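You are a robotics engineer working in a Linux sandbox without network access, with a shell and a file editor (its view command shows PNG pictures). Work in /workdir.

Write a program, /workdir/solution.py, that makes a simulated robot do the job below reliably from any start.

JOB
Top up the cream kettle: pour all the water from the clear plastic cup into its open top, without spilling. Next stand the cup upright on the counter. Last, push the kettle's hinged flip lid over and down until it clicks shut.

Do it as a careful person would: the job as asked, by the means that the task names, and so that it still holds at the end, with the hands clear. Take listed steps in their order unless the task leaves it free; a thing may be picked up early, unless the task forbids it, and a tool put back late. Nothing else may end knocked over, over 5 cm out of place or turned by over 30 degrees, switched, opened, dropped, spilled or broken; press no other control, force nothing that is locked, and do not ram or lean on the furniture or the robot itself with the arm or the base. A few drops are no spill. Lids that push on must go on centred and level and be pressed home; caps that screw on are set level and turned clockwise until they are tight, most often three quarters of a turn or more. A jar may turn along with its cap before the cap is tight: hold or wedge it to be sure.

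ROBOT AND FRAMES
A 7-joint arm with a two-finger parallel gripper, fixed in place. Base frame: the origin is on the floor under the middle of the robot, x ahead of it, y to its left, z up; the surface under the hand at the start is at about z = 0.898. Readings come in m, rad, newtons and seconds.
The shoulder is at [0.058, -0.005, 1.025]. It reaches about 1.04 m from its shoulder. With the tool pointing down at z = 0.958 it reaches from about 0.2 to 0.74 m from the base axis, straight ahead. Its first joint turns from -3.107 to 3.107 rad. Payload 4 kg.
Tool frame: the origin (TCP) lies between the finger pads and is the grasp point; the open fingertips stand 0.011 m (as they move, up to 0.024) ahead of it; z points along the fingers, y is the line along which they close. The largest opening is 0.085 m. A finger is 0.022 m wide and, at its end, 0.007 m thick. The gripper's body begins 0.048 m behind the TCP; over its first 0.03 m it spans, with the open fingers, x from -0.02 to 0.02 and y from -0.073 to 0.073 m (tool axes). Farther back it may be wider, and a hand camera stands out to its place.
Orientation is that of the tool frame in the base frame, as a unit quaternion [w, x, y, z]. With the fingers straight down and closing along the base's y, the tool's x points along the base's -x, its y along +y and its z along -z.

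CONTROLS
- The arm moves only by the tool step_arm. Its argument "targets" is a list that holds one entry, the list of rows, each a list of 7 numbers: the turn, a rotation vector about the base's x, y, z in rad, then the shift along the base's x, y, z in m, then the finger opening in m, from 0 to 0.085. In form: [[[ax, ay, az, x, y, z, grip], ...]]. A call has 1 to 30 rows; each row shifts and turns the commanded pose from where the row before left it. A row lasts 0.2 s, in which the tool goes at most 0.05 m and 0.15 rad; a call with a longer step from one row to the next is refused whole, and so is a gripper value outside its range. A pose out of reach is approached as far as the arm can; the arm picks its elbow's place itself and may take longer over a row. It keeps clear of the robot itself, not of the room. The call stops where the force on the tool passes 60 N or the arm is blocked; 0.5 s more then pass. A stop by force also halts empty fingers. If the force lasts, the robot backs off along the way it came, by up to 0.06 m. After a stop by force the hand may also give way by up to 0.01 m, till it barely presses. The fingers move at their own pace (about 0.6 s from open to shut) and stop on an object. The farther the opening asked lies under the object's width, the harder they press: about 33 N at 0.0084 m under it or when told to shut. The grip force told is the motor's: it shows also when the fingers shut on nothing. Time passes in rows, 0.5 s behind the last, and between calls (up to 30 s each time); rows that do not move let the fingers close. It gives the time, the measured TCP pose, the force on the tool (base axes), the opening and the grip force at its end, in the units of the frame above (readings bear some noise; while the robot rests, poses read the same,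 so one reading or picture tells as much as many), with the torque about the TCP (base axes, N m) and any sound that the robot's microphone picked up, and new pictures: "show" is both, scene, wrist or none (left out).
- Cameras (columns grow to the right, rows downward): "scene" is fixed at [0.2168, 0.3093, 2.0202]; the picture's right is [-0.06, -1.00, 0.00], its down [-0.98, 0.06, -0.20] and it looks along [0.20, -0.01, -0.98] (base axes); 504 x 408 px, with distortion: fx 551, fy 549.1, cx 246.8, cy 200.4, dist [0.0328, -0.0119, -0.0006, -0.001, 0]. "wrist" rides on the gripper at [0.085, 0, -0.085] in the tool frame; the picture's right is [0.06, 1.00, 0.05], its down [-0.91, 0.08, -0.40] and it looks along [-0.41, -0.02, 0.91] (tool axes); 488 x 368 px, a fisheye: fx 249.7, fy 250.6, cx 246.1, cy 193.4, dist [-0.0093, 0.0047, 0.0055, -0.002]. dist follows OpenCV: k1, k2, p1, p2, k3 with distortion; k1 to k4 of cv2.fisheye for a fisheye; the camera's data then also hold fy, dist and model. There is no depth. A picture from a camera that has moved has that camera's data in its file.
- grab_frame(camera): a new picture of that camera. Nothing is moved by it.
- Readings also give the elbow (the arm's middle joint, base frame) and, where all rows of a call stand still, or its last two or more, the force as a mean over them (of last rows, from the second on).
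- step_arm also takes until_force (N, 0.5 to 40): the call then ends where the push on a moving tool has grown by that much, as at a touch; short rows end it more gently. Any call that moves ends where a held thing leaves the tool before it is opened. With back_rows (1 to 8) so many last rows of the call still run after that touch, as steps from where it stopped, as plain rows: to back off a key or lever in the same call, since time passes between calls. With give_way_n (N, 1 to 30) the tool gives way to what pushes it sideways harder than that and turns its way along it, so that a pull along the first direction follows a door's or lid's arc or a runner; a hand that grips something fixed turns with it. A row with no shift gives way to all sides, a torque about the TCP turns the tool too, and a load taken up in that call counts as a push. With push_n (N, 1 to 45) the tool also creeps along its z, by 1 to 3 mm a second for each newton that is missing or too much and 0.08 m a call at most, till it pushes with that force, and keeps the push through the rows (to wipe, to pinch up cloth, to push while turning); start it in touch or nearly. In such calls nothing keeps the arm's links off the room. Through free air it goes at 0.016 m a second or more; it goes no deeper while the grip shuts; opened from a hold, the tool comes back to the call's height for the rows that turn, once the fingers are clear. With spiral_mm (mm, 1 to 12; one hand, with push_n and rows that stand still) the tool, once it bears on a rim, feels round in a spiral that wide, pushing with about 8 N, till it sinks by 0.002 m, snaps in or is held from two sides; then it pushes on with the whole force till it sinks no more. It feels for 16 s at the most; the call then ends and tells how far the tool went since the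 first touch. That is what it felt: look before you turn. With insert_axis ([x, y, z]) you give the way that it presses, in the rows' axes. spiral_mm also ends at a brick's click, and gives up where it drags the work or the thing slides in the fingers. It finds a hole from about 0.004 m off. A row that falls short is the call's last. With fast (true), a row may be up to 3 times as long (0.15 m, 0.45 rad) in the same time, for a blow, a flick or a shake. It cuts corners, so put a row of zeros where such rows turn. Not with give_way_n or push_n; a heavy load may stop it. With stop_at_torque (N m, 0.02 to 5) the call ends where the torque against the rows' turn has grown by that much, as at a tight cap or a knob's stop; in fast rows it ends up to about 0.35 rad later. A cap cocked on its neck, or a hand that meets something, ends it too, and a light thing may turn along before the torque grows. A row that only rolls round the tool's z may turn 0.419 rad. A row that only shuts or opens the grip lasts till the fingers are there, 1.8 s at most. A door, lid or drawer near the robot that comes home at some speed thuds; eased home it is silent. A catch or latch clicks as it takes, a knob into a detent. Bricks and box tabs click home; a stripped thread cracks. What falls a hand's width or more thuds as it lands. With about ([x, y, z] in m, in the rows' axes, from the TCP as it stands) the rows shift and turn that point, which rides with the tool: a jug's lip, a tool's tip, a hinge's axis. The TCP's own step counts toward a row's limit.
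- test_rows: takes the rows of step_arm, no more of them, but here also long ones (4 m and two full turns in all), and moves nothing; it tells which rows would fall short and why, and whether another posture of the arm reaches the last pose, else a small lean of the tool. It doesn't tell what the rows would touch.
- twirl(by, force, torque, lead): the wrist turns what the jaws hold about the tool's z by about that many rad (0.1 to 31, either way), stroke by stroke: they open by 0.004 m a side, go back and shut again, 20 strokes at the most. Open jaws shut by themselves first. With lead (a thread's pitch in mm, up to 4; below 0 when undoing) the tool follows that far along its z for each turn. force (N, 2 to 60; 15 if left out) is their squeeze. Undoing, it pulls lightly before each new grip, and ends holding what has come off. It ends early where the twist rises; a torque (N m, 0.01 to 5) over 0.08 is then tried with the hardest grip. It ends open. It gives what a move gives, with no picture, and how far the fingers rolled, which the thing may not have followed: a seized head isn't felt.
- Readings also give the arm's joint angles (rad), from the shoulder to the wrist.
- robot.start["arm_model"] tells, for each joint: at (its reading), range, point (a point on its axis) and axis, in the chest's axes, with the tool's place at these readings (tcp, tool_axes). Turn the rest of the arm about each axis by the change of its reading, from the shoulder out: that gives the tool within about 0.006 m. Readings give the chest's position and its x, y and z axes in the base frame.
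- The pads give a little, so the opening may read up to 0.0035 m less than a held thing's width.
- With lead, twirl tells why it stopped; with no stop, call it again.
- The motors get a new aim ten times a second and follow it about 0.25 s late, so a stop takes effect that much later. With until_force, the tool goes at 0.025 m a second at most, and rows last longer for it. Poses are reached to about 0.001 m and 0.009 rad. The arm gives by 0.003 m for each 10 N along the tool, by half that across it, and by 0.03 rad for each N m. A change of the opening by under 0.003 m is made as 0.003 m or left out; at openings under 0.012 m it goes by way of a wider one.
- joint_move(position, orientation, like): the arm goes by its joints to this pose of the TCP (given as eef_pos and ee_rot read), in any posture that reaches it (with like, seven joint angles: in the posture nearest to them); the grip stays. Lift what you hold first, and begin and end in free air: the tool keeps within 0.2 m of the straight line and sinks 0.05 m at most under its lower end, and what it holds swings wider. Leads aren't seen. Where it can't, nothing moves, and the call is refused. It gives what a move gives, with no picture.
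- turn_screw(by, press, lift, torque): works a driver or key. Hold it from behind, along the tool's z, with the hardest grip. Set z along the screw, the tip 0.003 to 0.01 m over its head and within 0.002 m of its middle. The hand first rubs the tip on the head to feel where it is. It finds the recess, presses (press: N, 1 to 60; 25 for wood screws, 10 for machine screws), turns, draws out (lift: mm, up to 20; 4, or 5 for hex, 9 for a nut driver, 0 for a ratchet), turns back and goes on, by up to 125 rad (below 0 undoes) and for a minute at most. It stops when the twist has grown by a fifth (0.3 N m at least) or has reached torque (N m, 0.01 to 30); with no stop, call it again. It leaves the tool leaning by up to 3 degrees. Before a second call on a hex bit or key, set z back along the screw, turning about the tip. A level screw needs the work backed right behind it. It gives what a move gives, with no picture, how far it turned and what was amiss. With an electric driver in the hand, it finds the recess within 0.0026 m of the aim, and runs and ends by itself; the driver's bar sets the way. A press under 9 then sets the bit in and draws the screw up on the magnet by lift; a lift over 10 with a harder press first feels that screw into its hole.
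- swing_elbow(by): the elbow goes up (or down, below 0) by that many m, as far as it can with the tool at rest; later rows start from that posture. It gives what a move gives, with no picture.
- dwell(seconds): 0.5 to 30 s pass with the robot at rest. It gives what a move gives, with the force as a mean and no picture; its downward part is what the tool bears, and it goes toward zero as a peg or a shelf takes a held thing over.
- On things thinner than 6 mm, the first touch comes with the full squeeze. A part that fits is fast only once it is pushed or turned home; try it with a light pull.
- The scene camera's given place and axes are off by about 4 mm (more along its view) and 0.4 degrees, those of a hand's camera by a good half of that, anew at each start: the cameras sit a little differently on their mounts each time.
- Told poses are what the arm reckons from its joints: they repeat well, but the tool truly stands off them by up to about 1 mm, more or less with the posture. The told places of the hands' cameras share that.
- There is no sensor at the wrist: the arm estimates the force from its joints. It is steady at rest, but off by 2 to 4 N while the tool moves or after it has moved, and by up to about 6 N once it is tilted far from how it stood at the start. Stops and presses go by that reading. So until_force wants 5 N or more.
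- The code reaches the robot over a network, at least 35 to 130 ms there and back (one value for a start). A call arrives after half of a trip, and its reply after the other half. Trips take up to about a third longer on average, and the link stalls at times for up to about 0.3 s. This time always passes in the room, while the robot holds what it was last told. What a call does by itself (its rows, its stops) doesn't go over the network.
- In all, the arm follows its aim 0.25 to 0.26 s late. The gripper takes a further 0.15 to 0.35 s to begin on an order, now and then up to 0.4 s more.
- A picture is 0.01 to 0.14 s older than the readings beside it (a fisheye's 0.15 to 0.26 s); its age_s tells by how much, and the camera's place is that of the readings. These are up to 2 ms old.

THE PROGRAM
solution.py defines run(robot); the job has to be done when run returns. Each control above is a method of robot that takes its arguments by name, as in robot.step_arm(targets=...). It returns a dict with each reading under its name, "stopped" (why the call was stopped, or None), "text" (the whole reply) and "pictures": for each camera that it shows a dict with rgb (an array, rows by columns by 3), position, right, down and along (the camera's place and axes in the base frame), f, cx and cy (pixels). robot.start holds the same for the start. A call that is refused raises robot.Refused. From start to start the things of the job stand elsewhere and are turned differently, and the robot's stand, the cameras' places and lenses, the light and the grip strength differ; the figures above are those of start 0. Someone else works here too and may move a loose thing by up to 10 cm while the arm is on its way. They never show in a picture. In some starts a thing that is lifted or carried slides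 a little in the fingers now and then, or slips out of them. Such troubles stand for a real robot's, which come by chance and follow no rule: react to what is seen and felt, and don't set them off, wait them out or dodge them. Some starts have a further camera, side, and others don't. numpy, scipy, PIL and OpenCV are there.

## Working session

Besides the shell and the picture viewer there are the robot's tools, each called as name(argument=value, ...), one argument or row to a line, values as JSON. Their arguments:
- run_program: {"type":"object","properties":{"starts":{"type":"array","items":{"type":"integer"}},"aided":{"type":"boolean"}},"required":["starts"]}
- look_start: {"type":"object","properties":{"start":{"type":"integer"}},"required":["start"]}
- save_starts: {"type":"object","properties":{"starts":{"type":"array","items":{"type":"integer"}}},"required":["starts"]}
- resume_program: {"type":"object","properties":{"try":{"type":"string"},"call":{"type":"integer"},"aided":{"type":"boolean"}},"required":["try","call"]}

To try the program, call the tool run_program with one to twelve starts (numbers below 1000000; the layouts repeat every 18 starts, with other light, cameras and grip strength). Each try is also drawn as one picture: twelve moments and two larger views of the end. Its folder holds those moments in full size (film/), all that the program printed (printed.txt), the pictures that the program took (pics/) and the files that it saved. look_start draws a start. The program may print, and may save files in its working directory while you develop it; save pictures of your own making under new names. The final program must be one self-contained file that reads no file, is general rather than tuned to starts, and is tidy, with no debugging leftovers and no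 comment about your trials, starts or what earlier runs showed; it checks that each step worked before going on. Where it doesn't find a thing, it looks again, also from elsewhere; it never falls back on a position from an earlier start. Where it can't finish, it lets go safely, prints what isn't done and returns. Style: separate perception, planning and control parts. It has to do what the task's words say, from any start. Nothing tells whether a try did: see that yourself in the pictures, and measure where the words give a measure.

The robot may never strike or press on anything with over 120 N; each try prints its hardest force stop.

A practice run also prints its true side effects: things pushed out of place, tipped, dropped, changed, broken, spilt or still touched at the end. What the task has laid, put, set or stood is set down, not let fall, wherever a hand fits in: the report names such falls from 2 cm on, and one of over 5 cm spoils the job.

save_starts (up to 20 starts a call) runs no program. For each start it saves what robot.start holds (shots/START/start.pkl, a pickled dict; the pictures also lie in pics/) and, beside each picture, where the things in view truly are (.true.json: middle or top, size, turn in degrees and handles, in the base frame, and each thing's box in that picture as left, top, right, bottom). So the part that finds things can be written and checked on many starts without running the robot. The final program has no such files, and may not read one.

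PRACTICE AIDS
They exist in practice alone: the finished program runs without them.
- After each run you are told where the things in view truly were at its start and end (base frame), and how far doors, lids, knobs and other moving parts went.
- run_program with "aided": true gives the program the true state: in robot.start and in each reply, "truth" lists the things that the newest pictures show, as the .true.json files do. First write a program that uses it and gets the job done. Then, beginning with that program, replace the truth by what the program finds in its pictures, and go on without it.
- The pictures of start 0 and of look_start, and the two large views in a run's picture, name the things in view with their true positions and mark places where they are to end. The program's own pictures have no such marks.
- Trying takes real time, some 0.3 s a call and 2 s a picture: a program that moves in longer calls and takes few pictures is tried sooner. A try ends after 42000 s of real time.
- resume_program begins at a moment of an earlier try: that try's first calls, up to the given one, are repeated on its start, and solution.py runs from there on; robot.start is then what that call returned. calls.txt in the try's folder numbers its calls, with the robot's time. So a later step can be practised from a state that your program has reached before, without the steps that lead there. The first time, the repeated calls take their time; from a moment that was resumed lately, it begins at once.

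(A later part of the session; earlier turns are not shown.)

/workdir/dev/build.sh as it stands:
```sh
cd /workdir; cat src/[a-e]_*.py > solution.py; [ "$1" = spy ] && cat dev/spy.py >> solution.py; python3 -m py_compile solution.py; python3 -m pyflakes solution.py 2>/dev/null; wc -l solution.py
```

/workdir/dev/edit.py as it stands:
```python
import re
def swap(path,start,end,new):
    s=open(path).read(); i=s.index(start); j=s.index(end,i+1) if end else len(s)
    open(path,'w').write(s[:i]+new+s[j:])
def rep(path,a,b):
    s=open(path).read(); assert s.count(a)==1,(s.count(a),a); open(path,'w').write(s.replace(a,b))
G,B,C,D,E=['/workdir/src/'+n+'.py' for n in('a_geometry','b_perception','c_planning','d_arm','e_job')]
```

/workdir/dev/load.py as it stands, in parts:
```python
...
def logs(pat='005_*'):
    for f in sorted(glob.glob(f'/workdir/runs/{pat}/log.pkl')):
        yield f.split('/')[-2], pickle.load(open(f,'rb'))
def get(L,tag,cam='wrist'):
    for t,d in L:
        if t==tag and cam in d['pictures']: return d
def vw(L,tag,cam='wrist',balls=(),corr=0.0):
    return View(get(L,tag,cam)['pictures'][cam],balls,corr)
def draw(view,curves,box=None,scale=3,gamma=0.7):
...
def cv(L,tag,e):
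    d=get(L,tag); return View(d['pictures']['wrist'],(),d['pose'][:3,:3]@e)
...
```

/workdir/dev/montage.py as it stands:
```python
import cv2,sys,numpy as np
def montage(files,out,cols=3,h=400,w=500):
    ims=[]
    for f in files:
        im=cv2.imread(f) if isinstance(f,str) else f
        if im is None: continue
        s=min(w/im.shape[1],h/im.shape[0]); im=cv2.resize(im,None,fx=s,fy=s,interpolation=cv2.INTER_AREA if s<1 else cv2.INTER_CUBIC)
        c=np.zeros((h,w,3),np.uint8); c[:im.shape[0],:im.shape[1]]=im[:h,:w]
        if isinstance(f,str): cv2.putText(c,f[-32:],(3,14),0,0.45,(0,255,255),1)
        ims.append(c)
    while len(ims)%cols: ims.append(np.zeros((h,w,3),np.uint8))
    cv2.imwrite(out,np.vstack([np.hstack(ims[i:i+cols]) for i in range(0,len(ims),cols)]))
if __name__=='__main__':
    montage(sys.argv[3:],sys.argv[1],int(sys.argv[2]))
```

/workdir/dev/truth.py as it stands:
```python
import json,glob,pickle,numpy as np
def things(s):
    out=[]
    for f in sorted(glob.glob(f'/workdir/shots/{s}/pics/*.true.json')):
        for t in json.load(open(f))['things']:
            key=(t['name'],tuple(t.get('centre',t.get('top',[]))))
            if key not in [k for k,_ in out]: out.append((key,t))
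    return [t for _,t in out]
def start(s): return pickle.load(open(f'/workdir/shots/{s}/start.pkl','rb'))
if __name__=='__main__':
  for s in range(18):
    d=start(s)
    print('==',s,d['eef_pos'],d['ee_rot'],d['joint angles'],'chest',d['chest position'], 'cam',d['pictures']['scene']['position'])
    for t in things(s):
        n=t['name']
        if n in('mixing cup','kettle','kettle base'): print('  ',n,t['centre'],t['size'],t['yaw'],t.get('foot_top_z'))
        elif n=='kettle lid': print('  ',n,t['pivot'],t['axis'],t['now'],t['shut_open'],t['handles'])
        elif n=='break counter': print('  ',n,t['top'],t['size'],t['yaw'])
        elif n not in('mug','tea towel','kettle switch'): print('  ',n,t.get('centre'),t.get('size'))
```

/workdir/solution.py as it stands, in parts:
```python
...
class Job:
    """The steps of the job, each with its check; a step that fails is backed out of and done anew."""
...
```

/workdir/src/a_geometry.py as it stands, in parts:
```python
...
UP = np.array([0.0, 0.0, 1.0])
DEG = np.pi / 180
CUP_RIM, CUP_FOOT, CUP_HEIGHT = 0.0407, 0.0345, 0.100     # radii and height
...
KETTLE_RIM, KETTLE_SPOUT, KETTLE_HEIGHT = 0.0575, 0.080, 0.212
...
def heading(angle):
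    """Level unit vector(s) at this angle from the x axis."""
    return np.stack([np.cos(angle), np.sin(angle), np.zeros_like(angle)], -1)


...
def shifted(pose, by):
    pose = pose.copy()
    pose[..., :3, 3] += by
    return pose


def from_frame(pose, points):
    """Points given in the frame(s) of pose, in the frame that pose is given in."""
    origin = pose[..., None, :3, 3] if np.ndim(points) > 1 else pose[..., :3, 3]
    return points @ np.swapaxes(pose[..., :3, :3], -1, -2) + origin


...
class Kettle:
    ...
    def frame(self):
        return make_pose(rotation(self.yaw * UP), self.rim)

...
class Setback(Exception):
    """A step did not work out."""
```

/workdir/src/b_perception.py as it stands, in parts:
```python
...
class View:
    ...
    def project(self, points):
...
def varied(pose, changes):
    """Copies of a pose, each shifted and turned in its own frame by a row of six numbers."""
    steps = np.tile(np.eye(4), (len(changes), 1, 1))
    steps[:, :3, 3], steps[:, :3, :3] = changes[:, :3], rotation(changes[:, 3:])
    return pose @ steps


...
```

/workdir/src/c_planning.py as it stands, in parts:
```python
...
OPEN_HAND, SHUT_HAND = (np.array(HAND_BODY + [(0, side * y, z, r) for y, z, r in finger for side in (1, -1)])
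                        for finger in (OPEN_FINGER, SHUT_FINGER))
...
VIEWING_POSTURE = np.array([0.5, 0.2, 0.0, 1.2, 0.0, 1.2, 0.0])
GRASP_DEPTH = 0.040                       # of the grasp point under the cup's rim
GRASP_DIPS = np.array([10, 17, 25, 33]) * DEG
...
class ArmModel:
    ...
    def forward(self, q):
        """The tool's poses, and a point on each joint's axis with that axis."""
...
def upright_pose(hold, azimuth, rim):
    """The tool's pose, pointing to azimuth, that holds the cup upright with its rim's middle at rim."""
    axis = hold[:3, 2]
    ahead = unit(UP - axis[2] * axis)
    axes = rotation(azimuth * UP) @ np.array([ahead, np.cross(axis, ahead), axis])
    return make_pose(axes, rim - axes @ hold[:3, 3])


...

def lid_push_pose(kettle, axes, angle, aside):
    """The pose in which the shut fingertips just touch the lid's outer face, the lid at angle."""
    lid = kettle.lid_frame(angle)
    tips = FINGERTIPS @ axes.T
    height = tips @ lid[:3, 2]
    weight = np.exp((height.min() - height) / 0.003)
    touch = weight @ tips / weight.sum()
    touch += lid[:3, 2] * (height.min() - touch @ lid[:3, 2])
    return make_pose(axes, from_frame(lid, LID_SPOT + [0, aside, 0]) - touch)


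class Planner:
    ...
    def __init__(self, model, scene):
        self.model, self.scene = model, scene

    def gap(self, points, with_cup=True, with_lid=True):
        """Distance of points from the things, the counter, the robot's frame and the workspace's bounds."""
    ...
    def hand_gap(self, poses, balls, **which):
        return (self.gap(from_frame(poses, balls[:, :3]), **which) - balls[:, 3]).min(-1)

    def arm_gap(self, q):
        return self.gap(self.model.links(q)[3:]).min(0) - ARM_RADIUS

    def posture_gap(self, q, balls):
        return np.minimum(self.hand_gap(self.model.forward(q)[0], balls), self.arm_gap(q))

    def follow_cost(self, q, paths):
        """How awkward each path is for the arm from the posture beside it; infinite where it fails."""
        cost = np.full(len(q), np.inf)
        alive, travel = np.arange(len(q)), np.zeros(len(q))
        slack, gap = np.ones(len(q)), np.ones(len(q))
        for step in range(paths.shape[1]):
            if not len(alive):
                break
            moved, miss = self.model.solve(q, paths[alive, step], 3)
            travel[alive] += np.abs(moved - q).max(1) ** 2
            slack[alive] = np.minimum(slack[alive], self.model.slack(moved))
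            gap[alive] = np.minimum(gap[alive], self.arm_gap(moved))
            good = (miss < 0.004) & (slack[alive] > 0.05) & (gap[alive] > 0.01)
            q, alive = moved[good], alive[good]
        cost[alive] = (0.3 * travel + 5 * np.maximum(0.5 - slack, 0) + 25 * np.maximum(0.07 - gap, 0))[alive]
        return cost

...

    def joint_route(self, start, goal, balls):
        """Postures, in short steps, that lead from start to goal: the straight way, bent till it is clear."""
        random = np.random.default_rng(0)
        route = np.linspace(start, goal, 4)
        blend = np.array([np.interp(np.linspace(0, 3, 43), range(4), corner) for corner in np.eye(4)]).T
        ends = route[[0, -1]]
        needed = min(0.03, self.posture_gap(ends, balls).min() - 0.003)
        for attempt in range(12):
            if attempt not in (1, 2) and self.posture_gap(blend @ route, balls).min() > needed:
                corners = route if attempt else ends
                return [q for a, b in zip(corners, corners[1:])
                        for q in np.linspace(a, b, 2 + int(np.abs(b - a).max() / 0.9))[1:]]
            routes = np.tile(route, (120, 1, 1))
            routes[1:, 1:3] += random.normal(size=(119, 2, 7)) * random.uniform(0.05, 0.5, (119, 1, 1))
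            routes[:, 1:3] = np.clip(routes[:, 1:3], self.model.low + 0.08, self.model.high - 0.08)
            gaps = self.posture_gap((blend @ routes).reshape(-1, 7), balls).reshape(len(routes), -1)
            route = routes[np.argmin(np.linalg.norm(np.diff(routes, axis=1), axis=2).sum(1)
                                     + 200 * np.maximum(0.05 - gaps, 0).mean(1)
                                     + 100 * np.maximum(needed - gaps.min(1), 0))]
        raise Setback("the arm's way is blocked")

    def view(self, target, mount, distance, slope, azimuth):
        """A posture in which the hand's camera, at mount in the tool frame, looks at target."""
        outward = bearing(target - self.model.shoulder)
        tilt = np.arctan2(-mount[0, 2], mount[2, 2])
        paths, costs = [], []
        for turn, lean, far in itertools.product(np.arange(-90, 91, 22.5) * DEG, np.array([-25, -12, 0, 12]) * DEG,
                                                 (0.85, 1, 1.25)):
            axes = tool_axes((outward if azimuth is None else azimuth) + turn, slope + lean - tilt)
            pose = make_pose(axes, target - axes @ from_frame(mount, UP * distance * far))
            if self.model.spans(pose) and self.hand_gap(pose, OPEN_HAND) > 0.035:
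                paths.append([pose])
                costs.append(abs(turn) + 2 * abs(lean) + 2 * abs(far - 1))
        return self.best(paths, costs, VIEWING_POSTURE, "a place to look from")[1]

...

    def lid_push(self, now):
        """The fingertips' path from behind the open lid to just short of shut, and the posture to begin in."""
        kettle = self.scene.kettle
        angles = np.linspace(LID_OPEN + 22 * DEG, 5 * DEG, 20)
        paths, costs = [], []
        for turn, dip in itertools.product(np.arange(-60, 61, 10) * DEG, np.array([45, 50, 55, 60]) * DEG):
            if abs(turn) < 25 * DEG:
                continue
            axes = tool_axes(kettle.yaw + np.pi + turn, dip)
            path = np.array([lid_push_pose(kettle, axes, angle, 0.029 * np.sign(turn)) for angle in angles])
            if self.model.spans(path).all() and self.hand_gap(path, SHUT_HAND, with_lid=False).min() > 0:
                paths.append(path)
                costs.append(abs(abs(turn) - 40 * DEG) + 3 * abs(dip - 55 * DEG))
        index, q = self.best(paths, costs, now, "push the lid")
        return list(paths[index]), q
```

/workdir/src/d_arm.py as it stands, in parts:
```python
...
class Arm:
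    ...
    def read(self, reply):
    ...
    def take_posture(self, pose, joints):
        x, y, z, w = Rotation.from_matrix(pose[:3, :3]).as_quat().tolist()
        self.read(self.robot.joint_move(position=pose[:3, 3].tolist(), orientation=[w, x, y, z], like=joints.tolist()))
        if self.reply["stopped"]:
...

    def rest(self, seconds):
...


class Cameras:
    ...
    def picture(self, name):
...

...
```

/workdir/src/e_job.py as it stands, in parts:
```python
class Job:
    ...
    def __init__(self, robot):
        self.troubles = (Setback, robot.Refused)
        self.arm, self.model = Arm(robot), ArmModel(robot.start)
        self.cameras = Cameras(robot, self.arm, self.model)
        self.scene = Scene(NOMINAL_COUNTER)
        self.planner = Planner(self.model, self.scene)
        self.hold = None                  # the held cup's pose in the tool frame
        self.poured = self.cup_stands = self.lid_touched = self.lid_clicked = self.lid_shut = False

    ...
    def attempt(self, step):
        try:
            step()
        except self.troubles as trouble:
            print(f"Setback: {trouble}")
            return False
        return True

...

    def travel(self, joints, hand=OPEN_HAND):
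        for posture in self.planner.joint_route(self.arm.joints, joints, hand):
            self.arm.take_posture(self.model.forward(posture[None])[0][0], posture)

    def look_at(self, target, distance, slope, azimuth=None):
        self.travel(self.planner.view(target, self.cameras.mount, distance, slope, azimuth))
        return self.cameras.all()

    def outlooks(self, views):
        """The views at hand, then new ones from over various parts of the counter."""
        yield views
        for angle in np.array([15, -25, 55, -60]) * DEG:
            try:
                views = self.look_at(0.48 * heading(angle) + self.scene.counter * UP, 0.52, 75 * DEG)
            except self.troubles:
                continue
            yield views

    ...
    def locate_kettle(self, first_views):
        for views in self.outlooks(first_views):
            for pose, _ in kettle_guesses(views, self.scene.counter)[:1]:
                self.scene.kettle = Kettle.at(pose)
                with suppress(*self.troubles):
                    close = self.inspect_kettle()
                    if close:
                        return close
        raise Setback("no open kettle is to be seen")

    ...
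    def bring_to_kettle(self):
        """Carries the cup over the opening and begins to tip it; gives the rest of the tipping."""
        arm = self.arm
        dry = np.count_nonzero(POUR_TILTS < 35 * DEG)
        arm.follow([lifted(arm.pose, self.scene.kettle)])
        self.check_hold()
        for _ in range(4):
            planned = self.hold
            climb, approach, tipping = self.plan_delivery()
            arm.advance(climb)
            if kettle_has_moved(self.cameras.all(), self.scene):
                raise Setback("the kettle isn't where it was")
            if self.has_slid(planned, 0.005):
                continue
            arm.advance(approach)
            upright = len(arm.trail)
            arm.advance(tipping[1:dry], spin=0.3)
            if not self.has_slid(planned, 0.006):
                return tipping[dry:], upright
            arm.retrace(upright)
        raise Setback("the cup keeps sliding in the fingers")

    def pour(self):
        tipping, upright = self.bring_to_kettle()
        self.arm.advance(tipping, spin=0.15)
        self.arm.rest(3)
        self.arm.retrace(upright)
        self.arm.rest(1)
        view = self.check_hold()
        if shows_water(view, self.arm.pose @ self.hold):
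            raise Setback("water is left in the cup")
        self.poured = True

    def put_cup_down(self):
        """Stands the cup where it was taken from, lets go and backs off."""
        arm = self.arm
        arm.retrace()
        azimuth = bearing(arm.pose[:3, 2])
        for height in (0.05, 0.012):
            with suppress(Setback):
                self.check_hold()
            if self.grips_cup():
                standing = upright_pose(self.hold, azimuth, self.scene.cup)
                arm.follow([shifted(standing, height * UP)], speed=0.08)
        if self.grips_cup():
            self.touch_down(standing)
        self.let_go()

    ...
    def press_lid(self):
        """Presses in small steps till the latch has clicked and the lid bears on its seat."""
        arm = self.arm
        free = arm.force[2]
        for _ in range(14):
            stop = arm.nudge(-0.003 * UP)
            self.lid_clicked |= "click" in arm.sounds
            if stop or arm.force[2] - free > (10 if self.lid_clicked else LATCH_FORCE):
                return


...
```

View /workdir/dev/z.png

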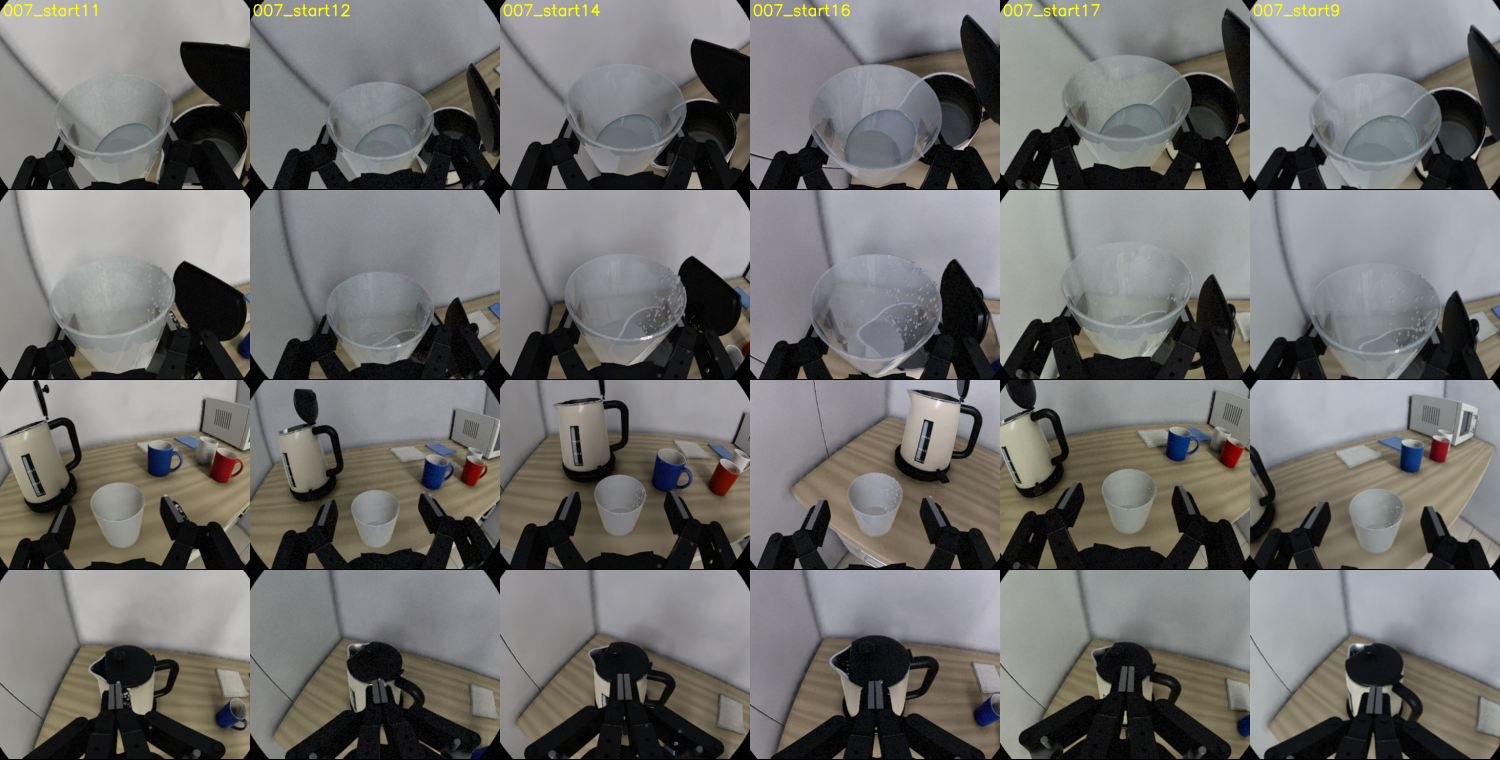

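```bash
cd /workdir && for r in runs/007_start1[127]; do echo $r; grep PIC $r/trace.txt | grep -v "hold None" | awk '{printf "%s:%s ",substr($3,1,3),$5}'; echo; done; sed 's/ q \[[^]]*\]//' runs/007_start11/trace.txt | grep -E "press_lid|touch_down|pour|bring" | grep -v PIC| cut -c1-110; grep -h -E "touch_down" runs/007*/trace.txt | cut -c1-80
```

```text
runs/007_start11
tak:[38.6,0.5,-6.1] bri:[38.9,-0.2,-5.8] bri:[39.1,-0.3,-5.6] bri:[39.1,-0.3,-5.6] bri:[39.8,-0.6,-5.9] pou:[38.7,-0.2,-5.8] put:[45.7,-0.2,-6.8] put:[50.9,0.7,-7.7] 
runs/007_start12
tak:[39.9,-0.1,-7.7] bri:[28.6,-0.1,-5.6] bri:[28.9,-0.3,-5.8] bri:[28.9,-0.3,-5.8] bri:[28.5,-0.5,-6.4] pou:[29.4,-0.7,-6.2] put:[28.5,-0.4,-6.2] put:[29.1,-0.4,-5.9] 
runs/007_start17
tak:[39.2,-0.4,-8.0] bri:[39.0,0.1,-7.5] bri:[39.1,0.7,-7.8] bri:[39.1,0.7,-7.8] bri:[40.2,0.1,-7.2] pou:[39.7,0.1,-7.6] put:[42.3,0.3,-7.8] put:[41.6,0.2,-7.8] 
35 bring_to_kettle step_ 59.7 [0.357,0.181,1.0937] f [-4.9,1.9,-1.3] g 0.0788 30.8  
38 bring_to_kettle step_ 64.7 [0.4231,0.2438,1.3192] f [-5.3,2.3,0.9] g 0.0788 31.1  
43 bring_to_kettle step_ 70.4 [0.5786,0.3929,1.1871] f [-4.5,2.6,1.6] g 0.0788 31.0  
44 bring_to_kettle step_ 73.0 [0.5815,0.407,1.199] f [-4.6,2.2,1.3] g 0.0788 31.1  
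46 pour step_ 79.9 [0.5806,0.3987,1.2015] f [-5.2,1.5,1.2] g 0.0788 30.0  
47 pour step_ 83.9 [0.5767,0.3779,1.2043] f [-4.5,3.1,2.8] g 0.0777 28.4  
48 pour dwell 87.5 [0.5766,0.378,1.2044] f [-4.5,3.1,3.0] g 0.0777 28.6  {'mean force': [-4.52,3.11,2.85]}
49 pour step_ 92.5 [0.5786,0.3932,1.1861] f [-4.5,3.1,2.5] g 0.0777 28.5  
50 pour dwell 94.1 [0.5788,0.3931,1.1866] f [-4.4,2.8,2.4] g 0.0777 28.6  {'mean force': [-4.49,2.92,2.32]}
57 touch_down step_ 107.3 [0.3565,0.1807,0.9482] f [-4.1,2.5,3.8] g 0.0769 24.6 stopped in row 10: the force o
75 press_lid step_ 147.0 [0.5362,0.3495,1.151] f [0.7,0.9,3.1] g 0.0 44.1  
76 press_lid step_ 147.8 [0.536,0.3498,1.1489] f [1.2,0.7,4.2] g 0.0 43.5  
77 press_lid step_ 148.6 [0.536,0.3498,1.1486] f [0.7,0.0,7.5] g 0.0 44.3  
78 press_lid step_ 149.4 [0.5362,0.3497,1.1481] f [0.0,0.0,11.0] g 0.0 45.1  
79 press_lid step_ 150.2 [0.5361,0.3497,1.1477] f [-0.7,-0.8,14.6] g 0.0 45.3  
80 press_lid step_ 150.9 [0.5358,0.3494,1.1475] f [-1.0,-1.3,17.5] g 0.0 44.2  
81 press_lid step_ 151.8 [0.5357,0.3494,1.1471] f [-1.2,-1.6,21.2] g 0.0 44.8  
82 press_lid step_ 152.5 [0.5357,0.3496,1.1468] f [-2.0,-2.4,25.1] g 0.0 44.9  
83 press_lid step_ 153.4 [0.5356,0.3499,1.144] f [-2.1,-2.3,25.2] g 0.0 44.4  {'heard': 'click'}
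57 touch_down step_ 107.3 [0.3565,0.1807,0.9482] f [-4.1,2.5,3.8] g 0.0769 24.6 
67 touch_down step_ 120.4 [0.3757,0.1977,0.9739] f [0.6,-1.2,1.6] g 0.0803 27.0 
54 touch_down step_ 99.7 [0.3478,0.3073,0.95] f [5.0,1.4,3.7] g 0.0799 29.8 q [1
54 touch_down step_ 98.7 [0.3548,0.4819,0.9595] f [1.9,-1.4,1.5] g 0.0795 39.0 q
61 touch_down step_ 112.4 [0.356,0.2046,0.9668] f [-4.3,0.4,-4.2] g 0.0781 39.7 
58 touch_down step_ 107.0 [0.3412,0.1005,0.9619] f [0.8,-1.1,-0.2] g 0.08 29.4 q
```

```bash
cd /workdir/dev && cat > t.py <<'EOF'
from load import *
ims=[]
for n,L in logs('007*'):
    d=get(L,'inspect_kettle1'); ims.append(draw(vw(L,'inspect_kettle1'),[([d['kettle'][0]-0.1*UP],(0,0,255))],(250,230),2)); cv2.putText(ims[-1],n,(5,20),0,0.6,(0,255,255),1)
montage(ims,'/workdir/dev/z.png',3,460,500)
EOF
python3 t.py
```

```text
(no output)
```

View /workdir/dev/z.png

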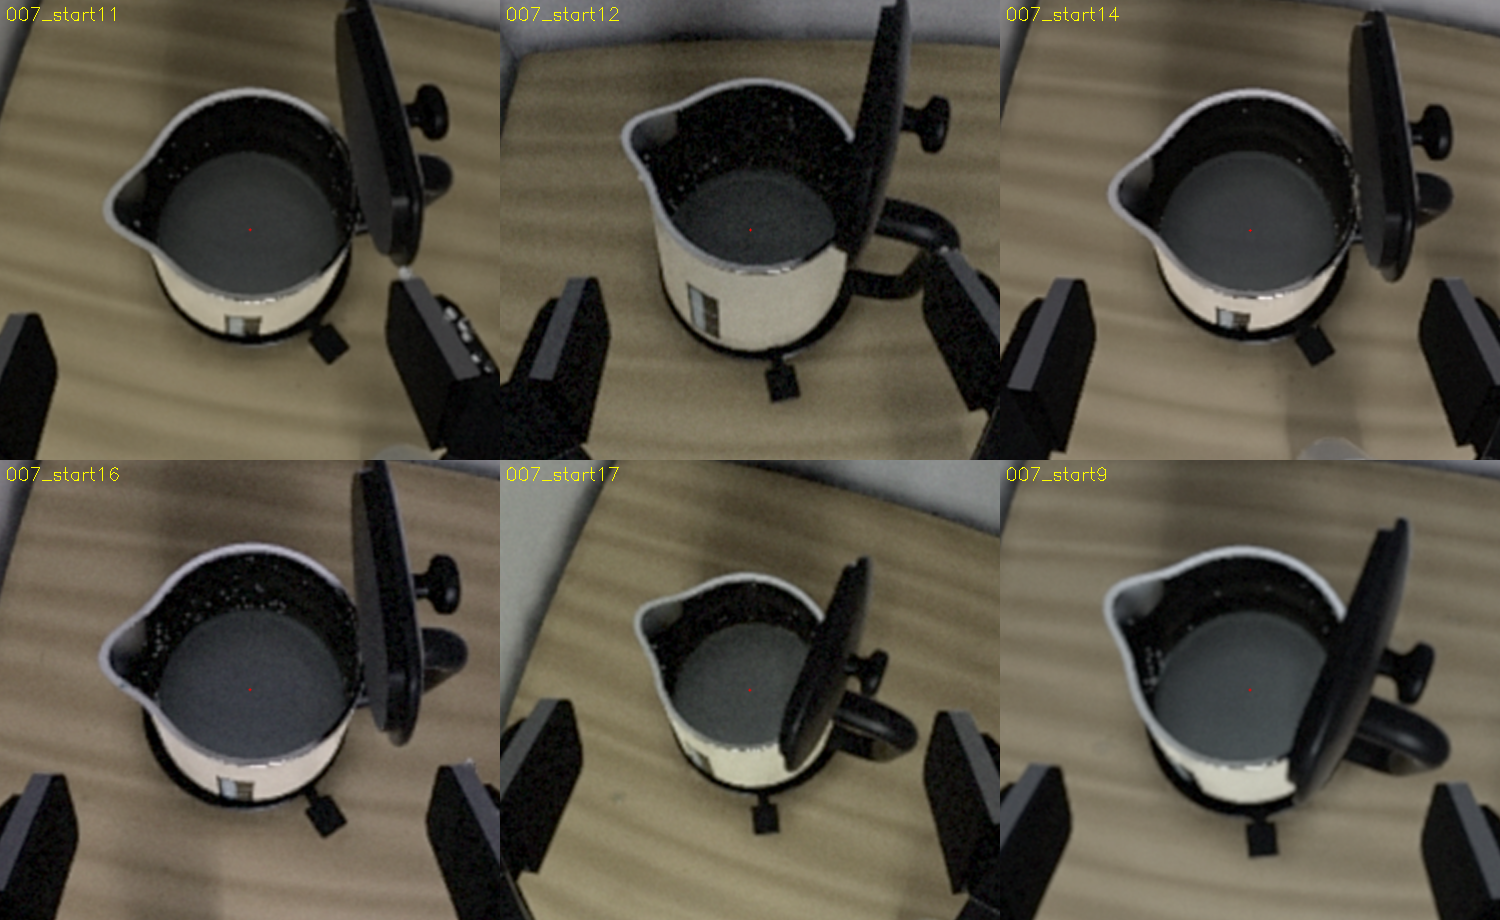

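```bash
cd /workdir/dev && cat > spots.py <<'EOF'
from load import *
ims=[]
for pat in sys.argv[1:]:
  for n,L in logs(pat):
    tags=[t for t,d in L if t.startswith('inspect_kettle')]
    k=Kettle(*get(L,tags[-1])['kettle']); e=np.median(get(L,tags[-1])['errors'],0)
    g=np.mgrid[-0.2:0.2:300j,-0.25:0.15:300j]; pts=np.stack([g[1],-g[0],0*g[0]-KETTLE_HEIGHT],-1).reshape(-1,3); O=[]
    for t in (tags[0],tags[-1]):
        v=cv(L,t,e); px=np.nan_to_num(v.project(from_frame(k.frame(),pts))).reshape(300,300,2).astype('float32')
        O.append(np.log(cv2.remap(cv2.GaussianBlur(v.picture['rgb'][...,::-1].astype('float32'),(0,0),0.8),px,None,cv2.INTER_LINEAR)+20))
    d=O[1]-O[0]; d-=np.median(d,(0,1)); im=np.clip(128+500*d,0,255).astype('uint8'); cv2.putText(im,n,(5,20),0,0.6,(0,255,255),1); ims.append(im)
montage(ims,'/workdir/dev/z.png',min(len(ims),3 if len(ims)<7 else 4),300,300)
EOF
python3 spots.py '007*'
```

```text
(no output)
```

View /workdir/dev/z.png

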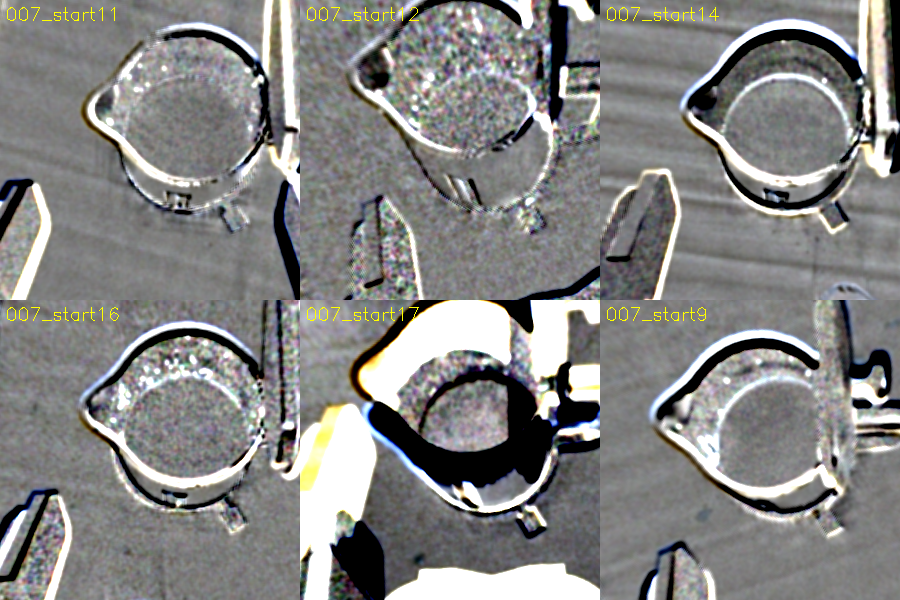

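```bash
cd /workdir && cat > dev/e.py <<'EOF'
from edit import *
rep(E,'range(14)','range(22)')
rep(E,'self.arm.rest(1)','self.arm.rest(5)')
rep(E,'standing = upright_pose(self.hold, azimuth, self.scene.cup)','standing = self.planner.set_down(self.hold, azimuth)')
rep(C,'    def lid_push(self','''    def set_down(self, hold, azimuth):
        """The pose that stands the held cup in its place; it leans a little if the hand would land first."""
        toe = self.scene.cup - CUP_HEIGHT * UP + CUP_FOOT * heading(azimuth)
        leans = varied(np.eye(4), np.arange(9)[:, None] * DEG * np.r_[0, 0, 0, heading(azimuth + 90 * DEG)])
        poses = shifted(leans @ upright_pose(hold, azimuth, self.scene.cup - toe), toe)
        lowest = (from_frame(poses, OPEN_HAND[:, :3])[..., 2] - OPEN_HAND[:, 3]).min(1)
        return poses[np.argmax(np.minimum(lowest, self.scene.counter + 0.002))]

    def lid_push(self''')
EOF
cd dev && python3 e.py && sh build.sh spy
```

```text
1285 solution.py
```

run_program(
  starts=[9,17],
  aided=true,
)

```text
start 9: the program ran to its end; ended at 167 s after 94 calls; force stops 0; side effects: none; picture: runs/008_start9/film.png
truly, at the start (base frame, m): mixing cup middle [0.341, 0.101, 0.952], turned -109.0 degrees; kettle middle [0.551, 0.361, 1.016], turned -109.0 degrees; break counter top [0.549, -0.202, 0.902], turned -90.0 degrees; kettle lid middle [0.544, 0.34, 1.175], turned to 82.0 degrees (shut 0.0, open 82.0); mug middle [0.496, -0.179, 0.95], turned -66.0 degrees; tea towel middle [0.689, -0.062, 0.905], its own corners [[0.613, 0.015, 0.903], [0.612, 0.008, 0.905], [0.616, 0.009, 0.907], [0.62, 0.012, 0.909]], 27% lying open; mug middle [0.466, -0.344, 0.95], turned -79.0 degrees; kettle switch middle [0.452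, 0.369, 0.94], turned to 0.0 degrees (shut 0.0, open 14.0)
truly, at the end (base frame, m): mixing cup middle [0.342, 0.102, 0.952], turned -109.0 degrees; kettle middle [0.551, 0.361, 1.016], turned -109.0 degrees; kettle lid middle [0.56, 0.387, 1.117], turned to -0.0 degrees (shut 0.0, open 82.0); kettle switch middle [0.452, 0.369, 0.94], turned to 0.0 degrees (shut 0.0, open 14.0); kettle base middle [0.557, 0.392, 0.914], turned -92.0 degrees
truly, parts that move: kettle lid turns from 0 (shut) to 82 (open) degrees: 82 at the start, -0 to 82 on the way, -0 at the end; kettle switch turns from 0 (shut) to 14 (open) degrees: 0 at the start, 0 to 0 on the way, 0 at the end
undone []

start 17: the program ran to its end; ended at 213 s after 121 calls; force stops 0; side effects: none; picture: runs/008_start17/film.png
truly, at the start (base frame, m): mixing cup middle [0.357, 0.205, 0.959], turned 56.0 degrees; kettle middle [0.559, 0.416, 1.023], turned -99.0 degrees; break counter top [0.536, -0.172, 0.909], turned -92.0 degrees; kettle lid middle [0.556, 0.394, 1.181], turned to 81.8 degrees (shut 0.0, open 82.0); mug middle [0.522, -0.044, 0.957], turned -124.0 degrees; mug middle [0.433, -0.256, 0.957], turned -81.0 degrees; tea towel middle [0.68, -0.037, 0.912], its own corners [[0.607, 0.042, 0.91], [0.606, 0.036, 0.912], [0.61, 0.036, 0.913], [0.614, 0.039, 0.916]], 27% lying open; mug middle [0.531, -0.3, 0.957], turned -81.0 degrees; kettle switch middle [0.46, 0.407, 0.947], turned to 0.0 degrees (shut 0.0, open 14.0)
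truly, at the end (base frame, m): mixing cup middle [0.357, 0.204, 0.959], turned 57.0 degrees; kettle middle [0.559, 0.415, 1.023], turned -99.0 degrees; break counter top [0.536, -0.172, 0.909], turned -92.0 degrees; kettle lid middle [0.564, 0.443, 1.124], turned to -0.0 degrees (shut 0.0, open 82.0); kettle switch middle [0.46, 0.406, 0.947], turned to 0.0 degrees (shut 0.0, open 14.0); kettle base middle [0.567, 0.443, 0.921], turned -99.0 degrees
truly, parts that move: kettle lid turns from 0 (shut) to 82 (open) degrees: 81.8 at the start, -0 to 81.8 on the way, -0 at the end; kettle switch turns from 0 (shut) to 14 (open) degrees: 0 at the start, 0 to 0 on the way, 0 at the end; spare glove drawer slides from 0 (shut) to 376 (open) mm: 0 at the start, 0 to 0 on the way, 0 at the end
Setback: it found no way there; nothing moved
Setback: it found no way there; nothing moved
undone []
```

```bash
cd /workdir/dev && python3 spots.py '008*'
```

```text
(no output)
```

View /workdir/dev/z.png

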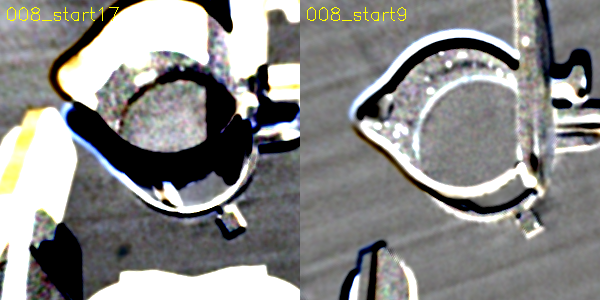

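```bash
cd /workdir && ls runs && grep -E "joint|REFUSED" runs/008_start17/trace.txt | sed 's/ f \[[^]]*\] g [0-9.]* [0-9.]*//' | cut -c1-130 | head -50; echo; grep -E "bring|pour" runs/008_start17/trace.txt | grep -v PIC | sed 's/ f \[[^]]*\]//' | cut -c1-140
```

```text
003_start10
004_start1
005_start0
005_start13
005_start2
005_start3
005_start5
005_start8
006_start15
006_start4
006_start6
006_start7
007_start11
007_start12
007_start14
007_start16
007_start17
007_start9
008_start17
008_start9
6 inspect_kettle joint 7.0 [0.3028,-0.2494,1.3271] q [-2.07,0.15,-1.06,0.98,-0.38,1.91,-2.02]  
7 inspect_kettle joint 10.1 [0.4048,-0.0459,1.2703] q [-1.16,0.12,-0.86,1.11,-0.26,1.85,-1.99]  
8 inspect_kettle joint 12.9 [0.3536,0.1676,1.2205] q [-0.37,0.11,-0.82,1.24,-0.11,1.8,-2.0]  
9 inspect_kettle joint 15.9 [0.1924,0.2926,1.1799] q [0.51,0.08,-0.66,1.37,0.01,1.74,-1.98]  
10 inspect_kettle joint 18.1 [0.3657,0.3458,1.1836] q [0.9,0.26,-0.3,1.22,0.5,1.6,-1.7]  
11 inspect_kettle joint 20.2 [0.4739,0.4341,1.2561] q [1.24,0.44,-0.0,1.06,0.98,1.44,-1.41]  
15 locate_cup joint 27.2 [0.4381,0.2759,1.2324] q [1.04,0.05,0.07,1.42,0.56,1.31,-0.78]  
16 locate_cup joint 29.8 [0.348,0.1779,1.1936] q [0.92,-0.33,0.24,1.77,0.13,1.18,-0.11]  
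20 take_cup joint 38.7 [0.4531,0.2038,1.3286] q [0.71,-0.35,0.26,1.75,-0.16,0.67,-0.15]  
21 take_cup joint 41.0 [0.5213,0.0893,1.5052] q [0.53,-0.38,0.3,1.72,-0.4,0.17,-0.24]  
REFUSED take_cup joint_move it found no way there; nothing moved
26 inspect_kettle joint 45.8 [0.5346,0.117,1.4373] q [0.56,-0.3,0.27,1.61,0.0,0.48,-0.5]  
27 inspect_kettle joint 48.3 [0.5849,0.1298,1.4976] q [0.66,0.0,0.14,1.03,0.61,1.05,-0.83]  
28 inspect_kettle joint 50.8 [0.4769,0.4295,1.2605] q [1.24,0.39,0.02,1.13,0.96,1.37,-1.38]  
32 locate_cup joint 57.5 [0.4419,0.2678,1.2312] q [1.03,0.03,0.08,1.46,0.56,1.26,-0.76]  
33 locate_cup joint 60.1 [0.3516,0.1707,1.193] q [0.91,-0.34,0.24,1.78,0.14,1.17,-0.12]  
37 take_cup joint 68.7 [0.3464,0.3529,1.1668] q [0.96,-0.18,0.17,1.93,-0.26,0.63,-0.01]  
38 take_cup joint 71.1 [0.3691,0.4323,1.1373] q [1.09,-0.03,0.18,2.08,-0.64,0.1,0.1]  
39 take_cup joint 73.3 [0.4256,0.4244,1.2565] q [1.03,-0.05,0.0,2.06,-0.95,-0.4,0.18]  
40 take_cup joint 75.5 [0.4556,0.3337,1.321] q [1.05,-0.07,-0.11,2.04,-1.26,-0.9,0.28]  
41 take_cup joint 78.8 [0.2908,0.2288,1.0706] q [1.48,0.49,-0.33,2.17,-2.08,-1.78,0.35]  
83 inspect_kettle joint 153.8 [0.6021,0.1887,1.3296] q [0.92,0.1,0.13,1.78,-1.44,-0.99,0.15]  
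84 inspect_kettle joint 156.5 [0.6718,0.3049,1.5239] q [0.88,0.19,0.34,1.35,-1.03,-0.33,-0.09]  
85 inspect_kettle joint 159.2 [0.6812,0.3292,1.5935] q [0.8,0.27,0.52,0.91,-0.6,0.35,-0.36]  
86 inspect_kettle joint 161.4 [0.5805,0.4507,1.4177] q [0.99,0.3,0.38,0.88,-0.08,0.86,-0.53]  
87 inspect_kettle joint 163.7 [0.4899,0.4142,1.3286] q [1.14,0.33,0.19,0.84,0.46,1.38,-0.71]  
92 shut_lid joint 169.2 [0.5664,0.2996,1.3507] q [0.84,0.23,0.15,0.92,0.37,1.27,-0.42]  
93 shut_lid joint 170.9 [0.4928,0.2505,1.1996] q [0.69,0.16,0.09,1.27,0.14,1.31,-0.09]  
94 shut_lid joint 172.4 [0.5046,0.3495,1.2197] q [0.57,0.18,-0.11,1.28,0.01,1.07,0.02]  
103 shut_lid joint 187.8 [0.5887,0.2404,1.5453] q [0.76,0.18,-0.01,0.73,0.77,1.16,-0.41]  
REFUSED shut_lid joint_move it found no way there; nothing moved
105 shut_lid joint 191.4 [0.5042,0.3488,1.2199] q [0.22,0.22,-0.59,1.27,0.19,1.07,-0.11]  
114 shut_lid joint 208.5 [0.5081,0.3961,1.425] q [0.81,0.3,-0.41,0.75,0.86,1.39,-0.94]  
115 shut_lid joint 210.4 [0.424,0.4646,1.3119] q [0.86,0.3,-0.66,1.16,1.12,1.36,-1.17]  
116 shut_lid joint 213.1 [0.443,0.4086,1.2238] q [0.82,0.22,-0.59,1.78,1.51,1.16,-1.86]  

55 bring_to_kettle step_ 93.8 [0.356,0.2046,1.0962] g 0.0787 23.8 q [1.33,0.37,-0.26,2.24,-1.91,-1.67,0.48]  
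58 bring_to_kettle step_ 98.3 [0.4335,0.3245,1.3239] g 0.0787 23.8 q [1.19,0.17,-0.23,1.61,-1.69,-1.52,1.37]  
63 bring_to_kettle step_ 103.9 [0.5457,0.5035,1.2413] g 0.0787 24.7 q [1.05,0.48,-0.2,1.44,-1.5,-1.05,1.3]  
64 bring_to_kettle step_ 106.5 [0.5387,0.5166,1.1968] g 0.0787 23.6 q [0.99,0.46,-0.24,1.52,-1.5,-0.9,0.76]  
66 pour step_ 113.2 [0.5435,0.5077,1.2373] g 0.0784 23.8 q [0.78,0.31,-0.27,1.61,-1.46,-0.48,-0.03]  
67 pour step_ 117.2 [0.5516,0.489,1.2487] g 0.0784 22.6 q [0.5,0.28,-0.46,1.72,-0.86,-0.36,-1.02]  
68 pour dwell 120.8 [0.5515,0.489,1.2491] g 0.0784 22.7 q [0.5,0.28,-0.46,1.72,-0.87,-0.36,-1.01]  {'mean force': [0.66,1.89,-4.84]}
69 pour step_ 125.7 [0.5465,0.503,1.2406] g 0.0784 22.8 q [1.06,0.48,-0.18,1.44,-1.5,-1.04,1.3]  
70 pour dwell 131.3 [0.5464,0.5033,1.2408] g 0.0784 22.9 q [1.06,0.48,-0.18,1.44,-1.5,-1.04,1.3]  {'mean force': [-2.66,-0.08,-5.56]}
```

```bash
cd /workdir && cat > dev/e.py <<'EOF'
from edit import *
swap(C,'    def posture_gap','    def follow_cost','')
swap(C,'    def joint_route','    def view(self','''    def route_measures(self, routes, balls):
        """For routes of four postures each: the gaps along them, and their lengths."""
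        blend = np.array([np.interp(np.linspace(0, 3, 43), range(4), corner) for corner in np.eye(4)]).T
        q = (blend @ routes).reshape(-1, 7)
        poses = self.model.forward(q)[0]
        gaps = np.min([self.hand_gap(poses, balls), self.arm_gap(q), self.scene.counter + HEADROOM - poses[:, 2, 3]], 0)
        joint_way, tool_way = (np.linalg.norm(np.diff(way, axis=1), axis=2).sum(1)
                               for way in (routes, poses[:, :3, 3].reshape(len(routes), -1, 3)))
        return gaps.reshape(len(routes), -1), joint_way + 2 * tool_way

    def joint_route(self, start, goal, balls, stride):
        """Postures, a stride apart, that lead from start to goal: the straight way, bent till it is clear."""
        route = np.linspace(start, goal, 4)
        gaps = self.route_measures(route[None], balls)[0][0]
        needed = min(0.03, gaps[[0, -1]].min() - 0.003)
        if gaps.min() > needed:
            return strides([start, goal], stride)
        for _ in range(3):
            for size in (0.5, 0.4, 0.3, 0.2, 0.15, 0.1, 0.1, 0.05):
                routes = np.tile(route, (100, 1, 1))
                routes[1:, 1:3] += self.random.normal(size=(99, 2, 7)) * self.random.uniform(0.1, 1, (99, 1, 1)) * size
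                routes[:, 1:3] = np.clip(routes[:, 1:3], self.model.low + 0.08, self.model.high - 0.08)
                gaps, lengths = self.route_measures(routes, balls)
                best = np.argmin(lengths + 200 * np.maximum(0.05 - gaps, 0).mean(1)
                                 + 100 * np.maximum(needed + 0.003 - gaps.min(1), 0))
                route = routes[best]
            if gaps[best].min() > needed:
                return strides(route, stride)
        raise Setback("the arm's way is blocked")

''')
rep(C,'''        self.model, self.scene = model, scene
''','''        self.model, self.scene = model, scene
        self.random = np.random.default_rng(0)
''')
rep(C,'def lid_push_pose','''def strides(corners, stride):
    return [q for start, end in zip(corners, corners[1:])
            for q in np.linspace(start, end, 2 + int(np.abs(end - start).max() / stride))[1:]]


def lid_push_pose''')
rep(C,'GRASP_DEPTH = 0.040 ','HEADROOM = 0.6                            # the tool stays within this height over the counter\nGRASP_DEPTH = 0.040 ')
swap(E,'    def travel','    def look_at','''    def travel(self, joints, hand=OPEN_HAND):
        for stride in (0.9, 0.5, 0.3):
            with suppress(self.refusal):
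                for posture in self.planner.joint_route(self.arm.joints, joints, hand, stride):
                    self.arm.take_posture(self.model.forward(posture[None])[0][0], posture)
                return
        raise Setback("the arm finds no way to its next posture")

''')
rep(E,'        self.troubles = (Setback, robot.Refused)\n','        self.refusal = robot.Refused\n')
s=open(E).read().replace('except self.troubles as','except (Setback, self.refusal) as').replace('except self.troubles:','except Setback:').replace('suppress(*self.troubles)','suppress(Setback)'); open(E,'w').write(s)
rep(E,'self.arm.rest(5)','self.arm.rest(2)')
rep(E,'spin=0.15','spin=0.3')
EOF
cd dev && python3 e.py && sh build.sh spy
```

```text
1302 solution.py
```

run_program(
  starts=[9,17],
  aided=true,
)

```text
start 9: the program ran to its end; ended at 156 s after 89 calls; force stops 0; side effects: none; picture: runs/009_start9/film.png
truly, at the start (base frame, m): mixing cup middle [0.341, 0.101, 0.952], turned -109.0 degrees; kettle middle [0.551, 0.361, 1.016], turned -109.0 degrees; break counter top [0.549, -0.202, 0.902], turned -90.0 degrees; kettle lid middle [0.544, 0.34, 1.175], turned to 82.0 degrees (shut 0.0, open 82.0); mug middle [0.496, -0.179, 0.95], turned -66.0 degrees; tea towel middle [0.689, -0.062, 0.905], its own corners [[0.613, 0.015, 0.903], [0.612, 0.008, 0.905], [0.616, 0.009, 0.907], [0.62, 0.012, 0.909]], 27% lying open; mug middle [0.466, -0.344, 0.95], turned -79.0 degrees; kettle switch middle [0.452, 0.369, 0.94], turned to 0.0 degrees (shut 0.0, open 14.0)
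truly, at the end (base frame, m): mixing cup middle [0.34, 0.102, 0.952], turned -109.0 degrees; kettle middle [0.551, 0.361, 1.016], turned -109.0 degrees; kettle lid middle [0.56, 0.387, 1.117], turned to -0.0 degrees (shut 0.0, open 82.0); kettle switch middle [0.452, 0.369, 0.94], turned to 0.0 degrees (shut 0.0, open 14.0); kettle base middle [0.557, 0.392, 0.914], turned -92.0 degrees
truly, parts that move: kettle lid turns from 0 (shut) to 82 (open) degrees: 82 at the start, -0 to 82 on the way, -0 at the end; kettle switch turns from 0 (shut) to 14 (open) degrees: 0 at the start, 0 to 0 on the way, 0 at the end
undone []

start 17: the program ran to its end; ended at 157 s after 89 calls; force stops 0; side effects: none; picture: runs/009_start17/film.png
truly, at the start (base frame, m): mixing cup middle [0.357, 0.205, 0.959], turned 56.0 degrees; kettle middle [0.559, 0.416, 1.023], turned -99.0 degrees; break counter top [0.536, -0.172, 0.909], turned -92.0 degrees; kettle lid middle [0.556, 0.394, 1.181], turned to 81.8 degrees (shut 0.0, open 82.0); mug middle [0.522, -0.044, 0.957], turned -124.0 degrees; mug middle [0.433, -0.256, 0.957], turned -81.0 degrees; tea towel middle [0.68, -0.037, 0.912], its own corners [[0.607, 0.042, 0.91], [0.606, 0.036, 0.912], [0.61, 0.036, 0.913], [0.614, 0.039, 0.916]], 27% lying open; mug middle [0.531, -0.3, 0.957], turned -81.0 degrees; kettle switch middle [0.46, 0.407, 0.947], turned to 0.0 degrees (shut 0.0, open 14.0)
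truly, at the end (base frame, m): mixing cup middle [0.357, 0.204, 0.959], turned 57.0 degrees; kettle middle [0.559, 0.416, 1.023], turned -99.0 degrees; break counter top [0.536, -0.172, 0.909], turned -92.0 degrees; kettle lid middle [0.564, 0.443, 1.124], turned to -0.0 degrees (shut 0.0, open 82.0); kettle switch middle [0.46, 0.406, 0.947], turned to 0.0 degrees (shut 0.0, open 14.0); kettle base middle [0.567, 0.442, 0.921], turned -99.0 degrees
truly, parts that move: kettle lid turns from 0 (shut) to 82 (open) degrees: 81.8 at the start, -0 to 81.8 on the way, -0 at the end; kettle switch turns from 0 (shut) to 14 (open) degrees: 0 at the start, 0 to 0 on the way, 0 at the end; spare glove drawer slides from 0 (shut) to 376 (open) mm: 0 at the start, 0 to 0 on the way, 0 at the end
undone []
```

```bash
cd /workdir/dev && python3 review.py 009 && python3 spots.py '009*'
```

```text
009_start17 pics 20 slide [16.3,0.7,2.2] grip 40 press -2 -1 0! 3 5 8 maxf 9 bring_to_kettle [] []
009_start9 pics 20 slide [0.8,0.8,1.7] grip 32 press 3 5 8 11 13 16 19 23 24! maxf 4 put_cup_down [] []
```

View /workdir/dev/z.png

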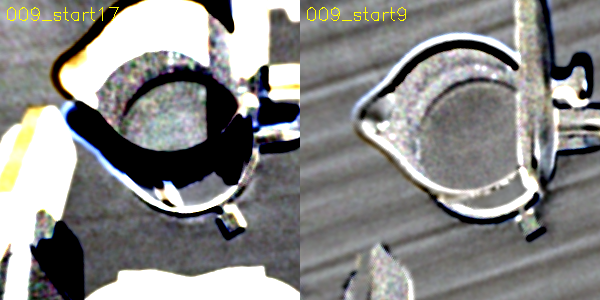

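```bash
cd /workdir/dev && cat > faults.py <<'EOF'


def once(obj,name,after):
    f=getattr(obj,name); n=[0]
    def g(self,*a,**k):
        r=f(self,*a,**k); n[0]+=1; after(self,n[0]); return r
    setattr(obj,name,g)
def _cup(j,n):
    if n==1: j.scene.cup=j.scene.cup+[0.05,0.06,0]
def _kettle(j,n):
    if n==1: j.scene.kettle=Kettle(j.scene.kettle.rim+[0.03,-0.04,0],j.scene.kettle.yaw)
once(Job,'locate_cup',_cup); once(Job,'take_cup',_kettle)
_kg,_cg,_press,_cnt=kettle_guesses,cup_guesses,Job.press_lid,{'k':0,'c':0,'p':0}
def kettle_guesses(*a):
    _cnt['k']+=1; return [] if _cnt['k']==1 else _kg(*a)
def cup_guesses(*a):
    _cnt['c']+=1; return [] if _cnt['c']<=4 else _cg(*a)
def press_lid(self):
    _cnt['p']+=1
    if _cnt['p']>1: _press(self)
Job.press_lid=press_lid
EOF
sh build.sh spy; cat faults.py >> ../solution.py
```

```text
1302 solution.py
```

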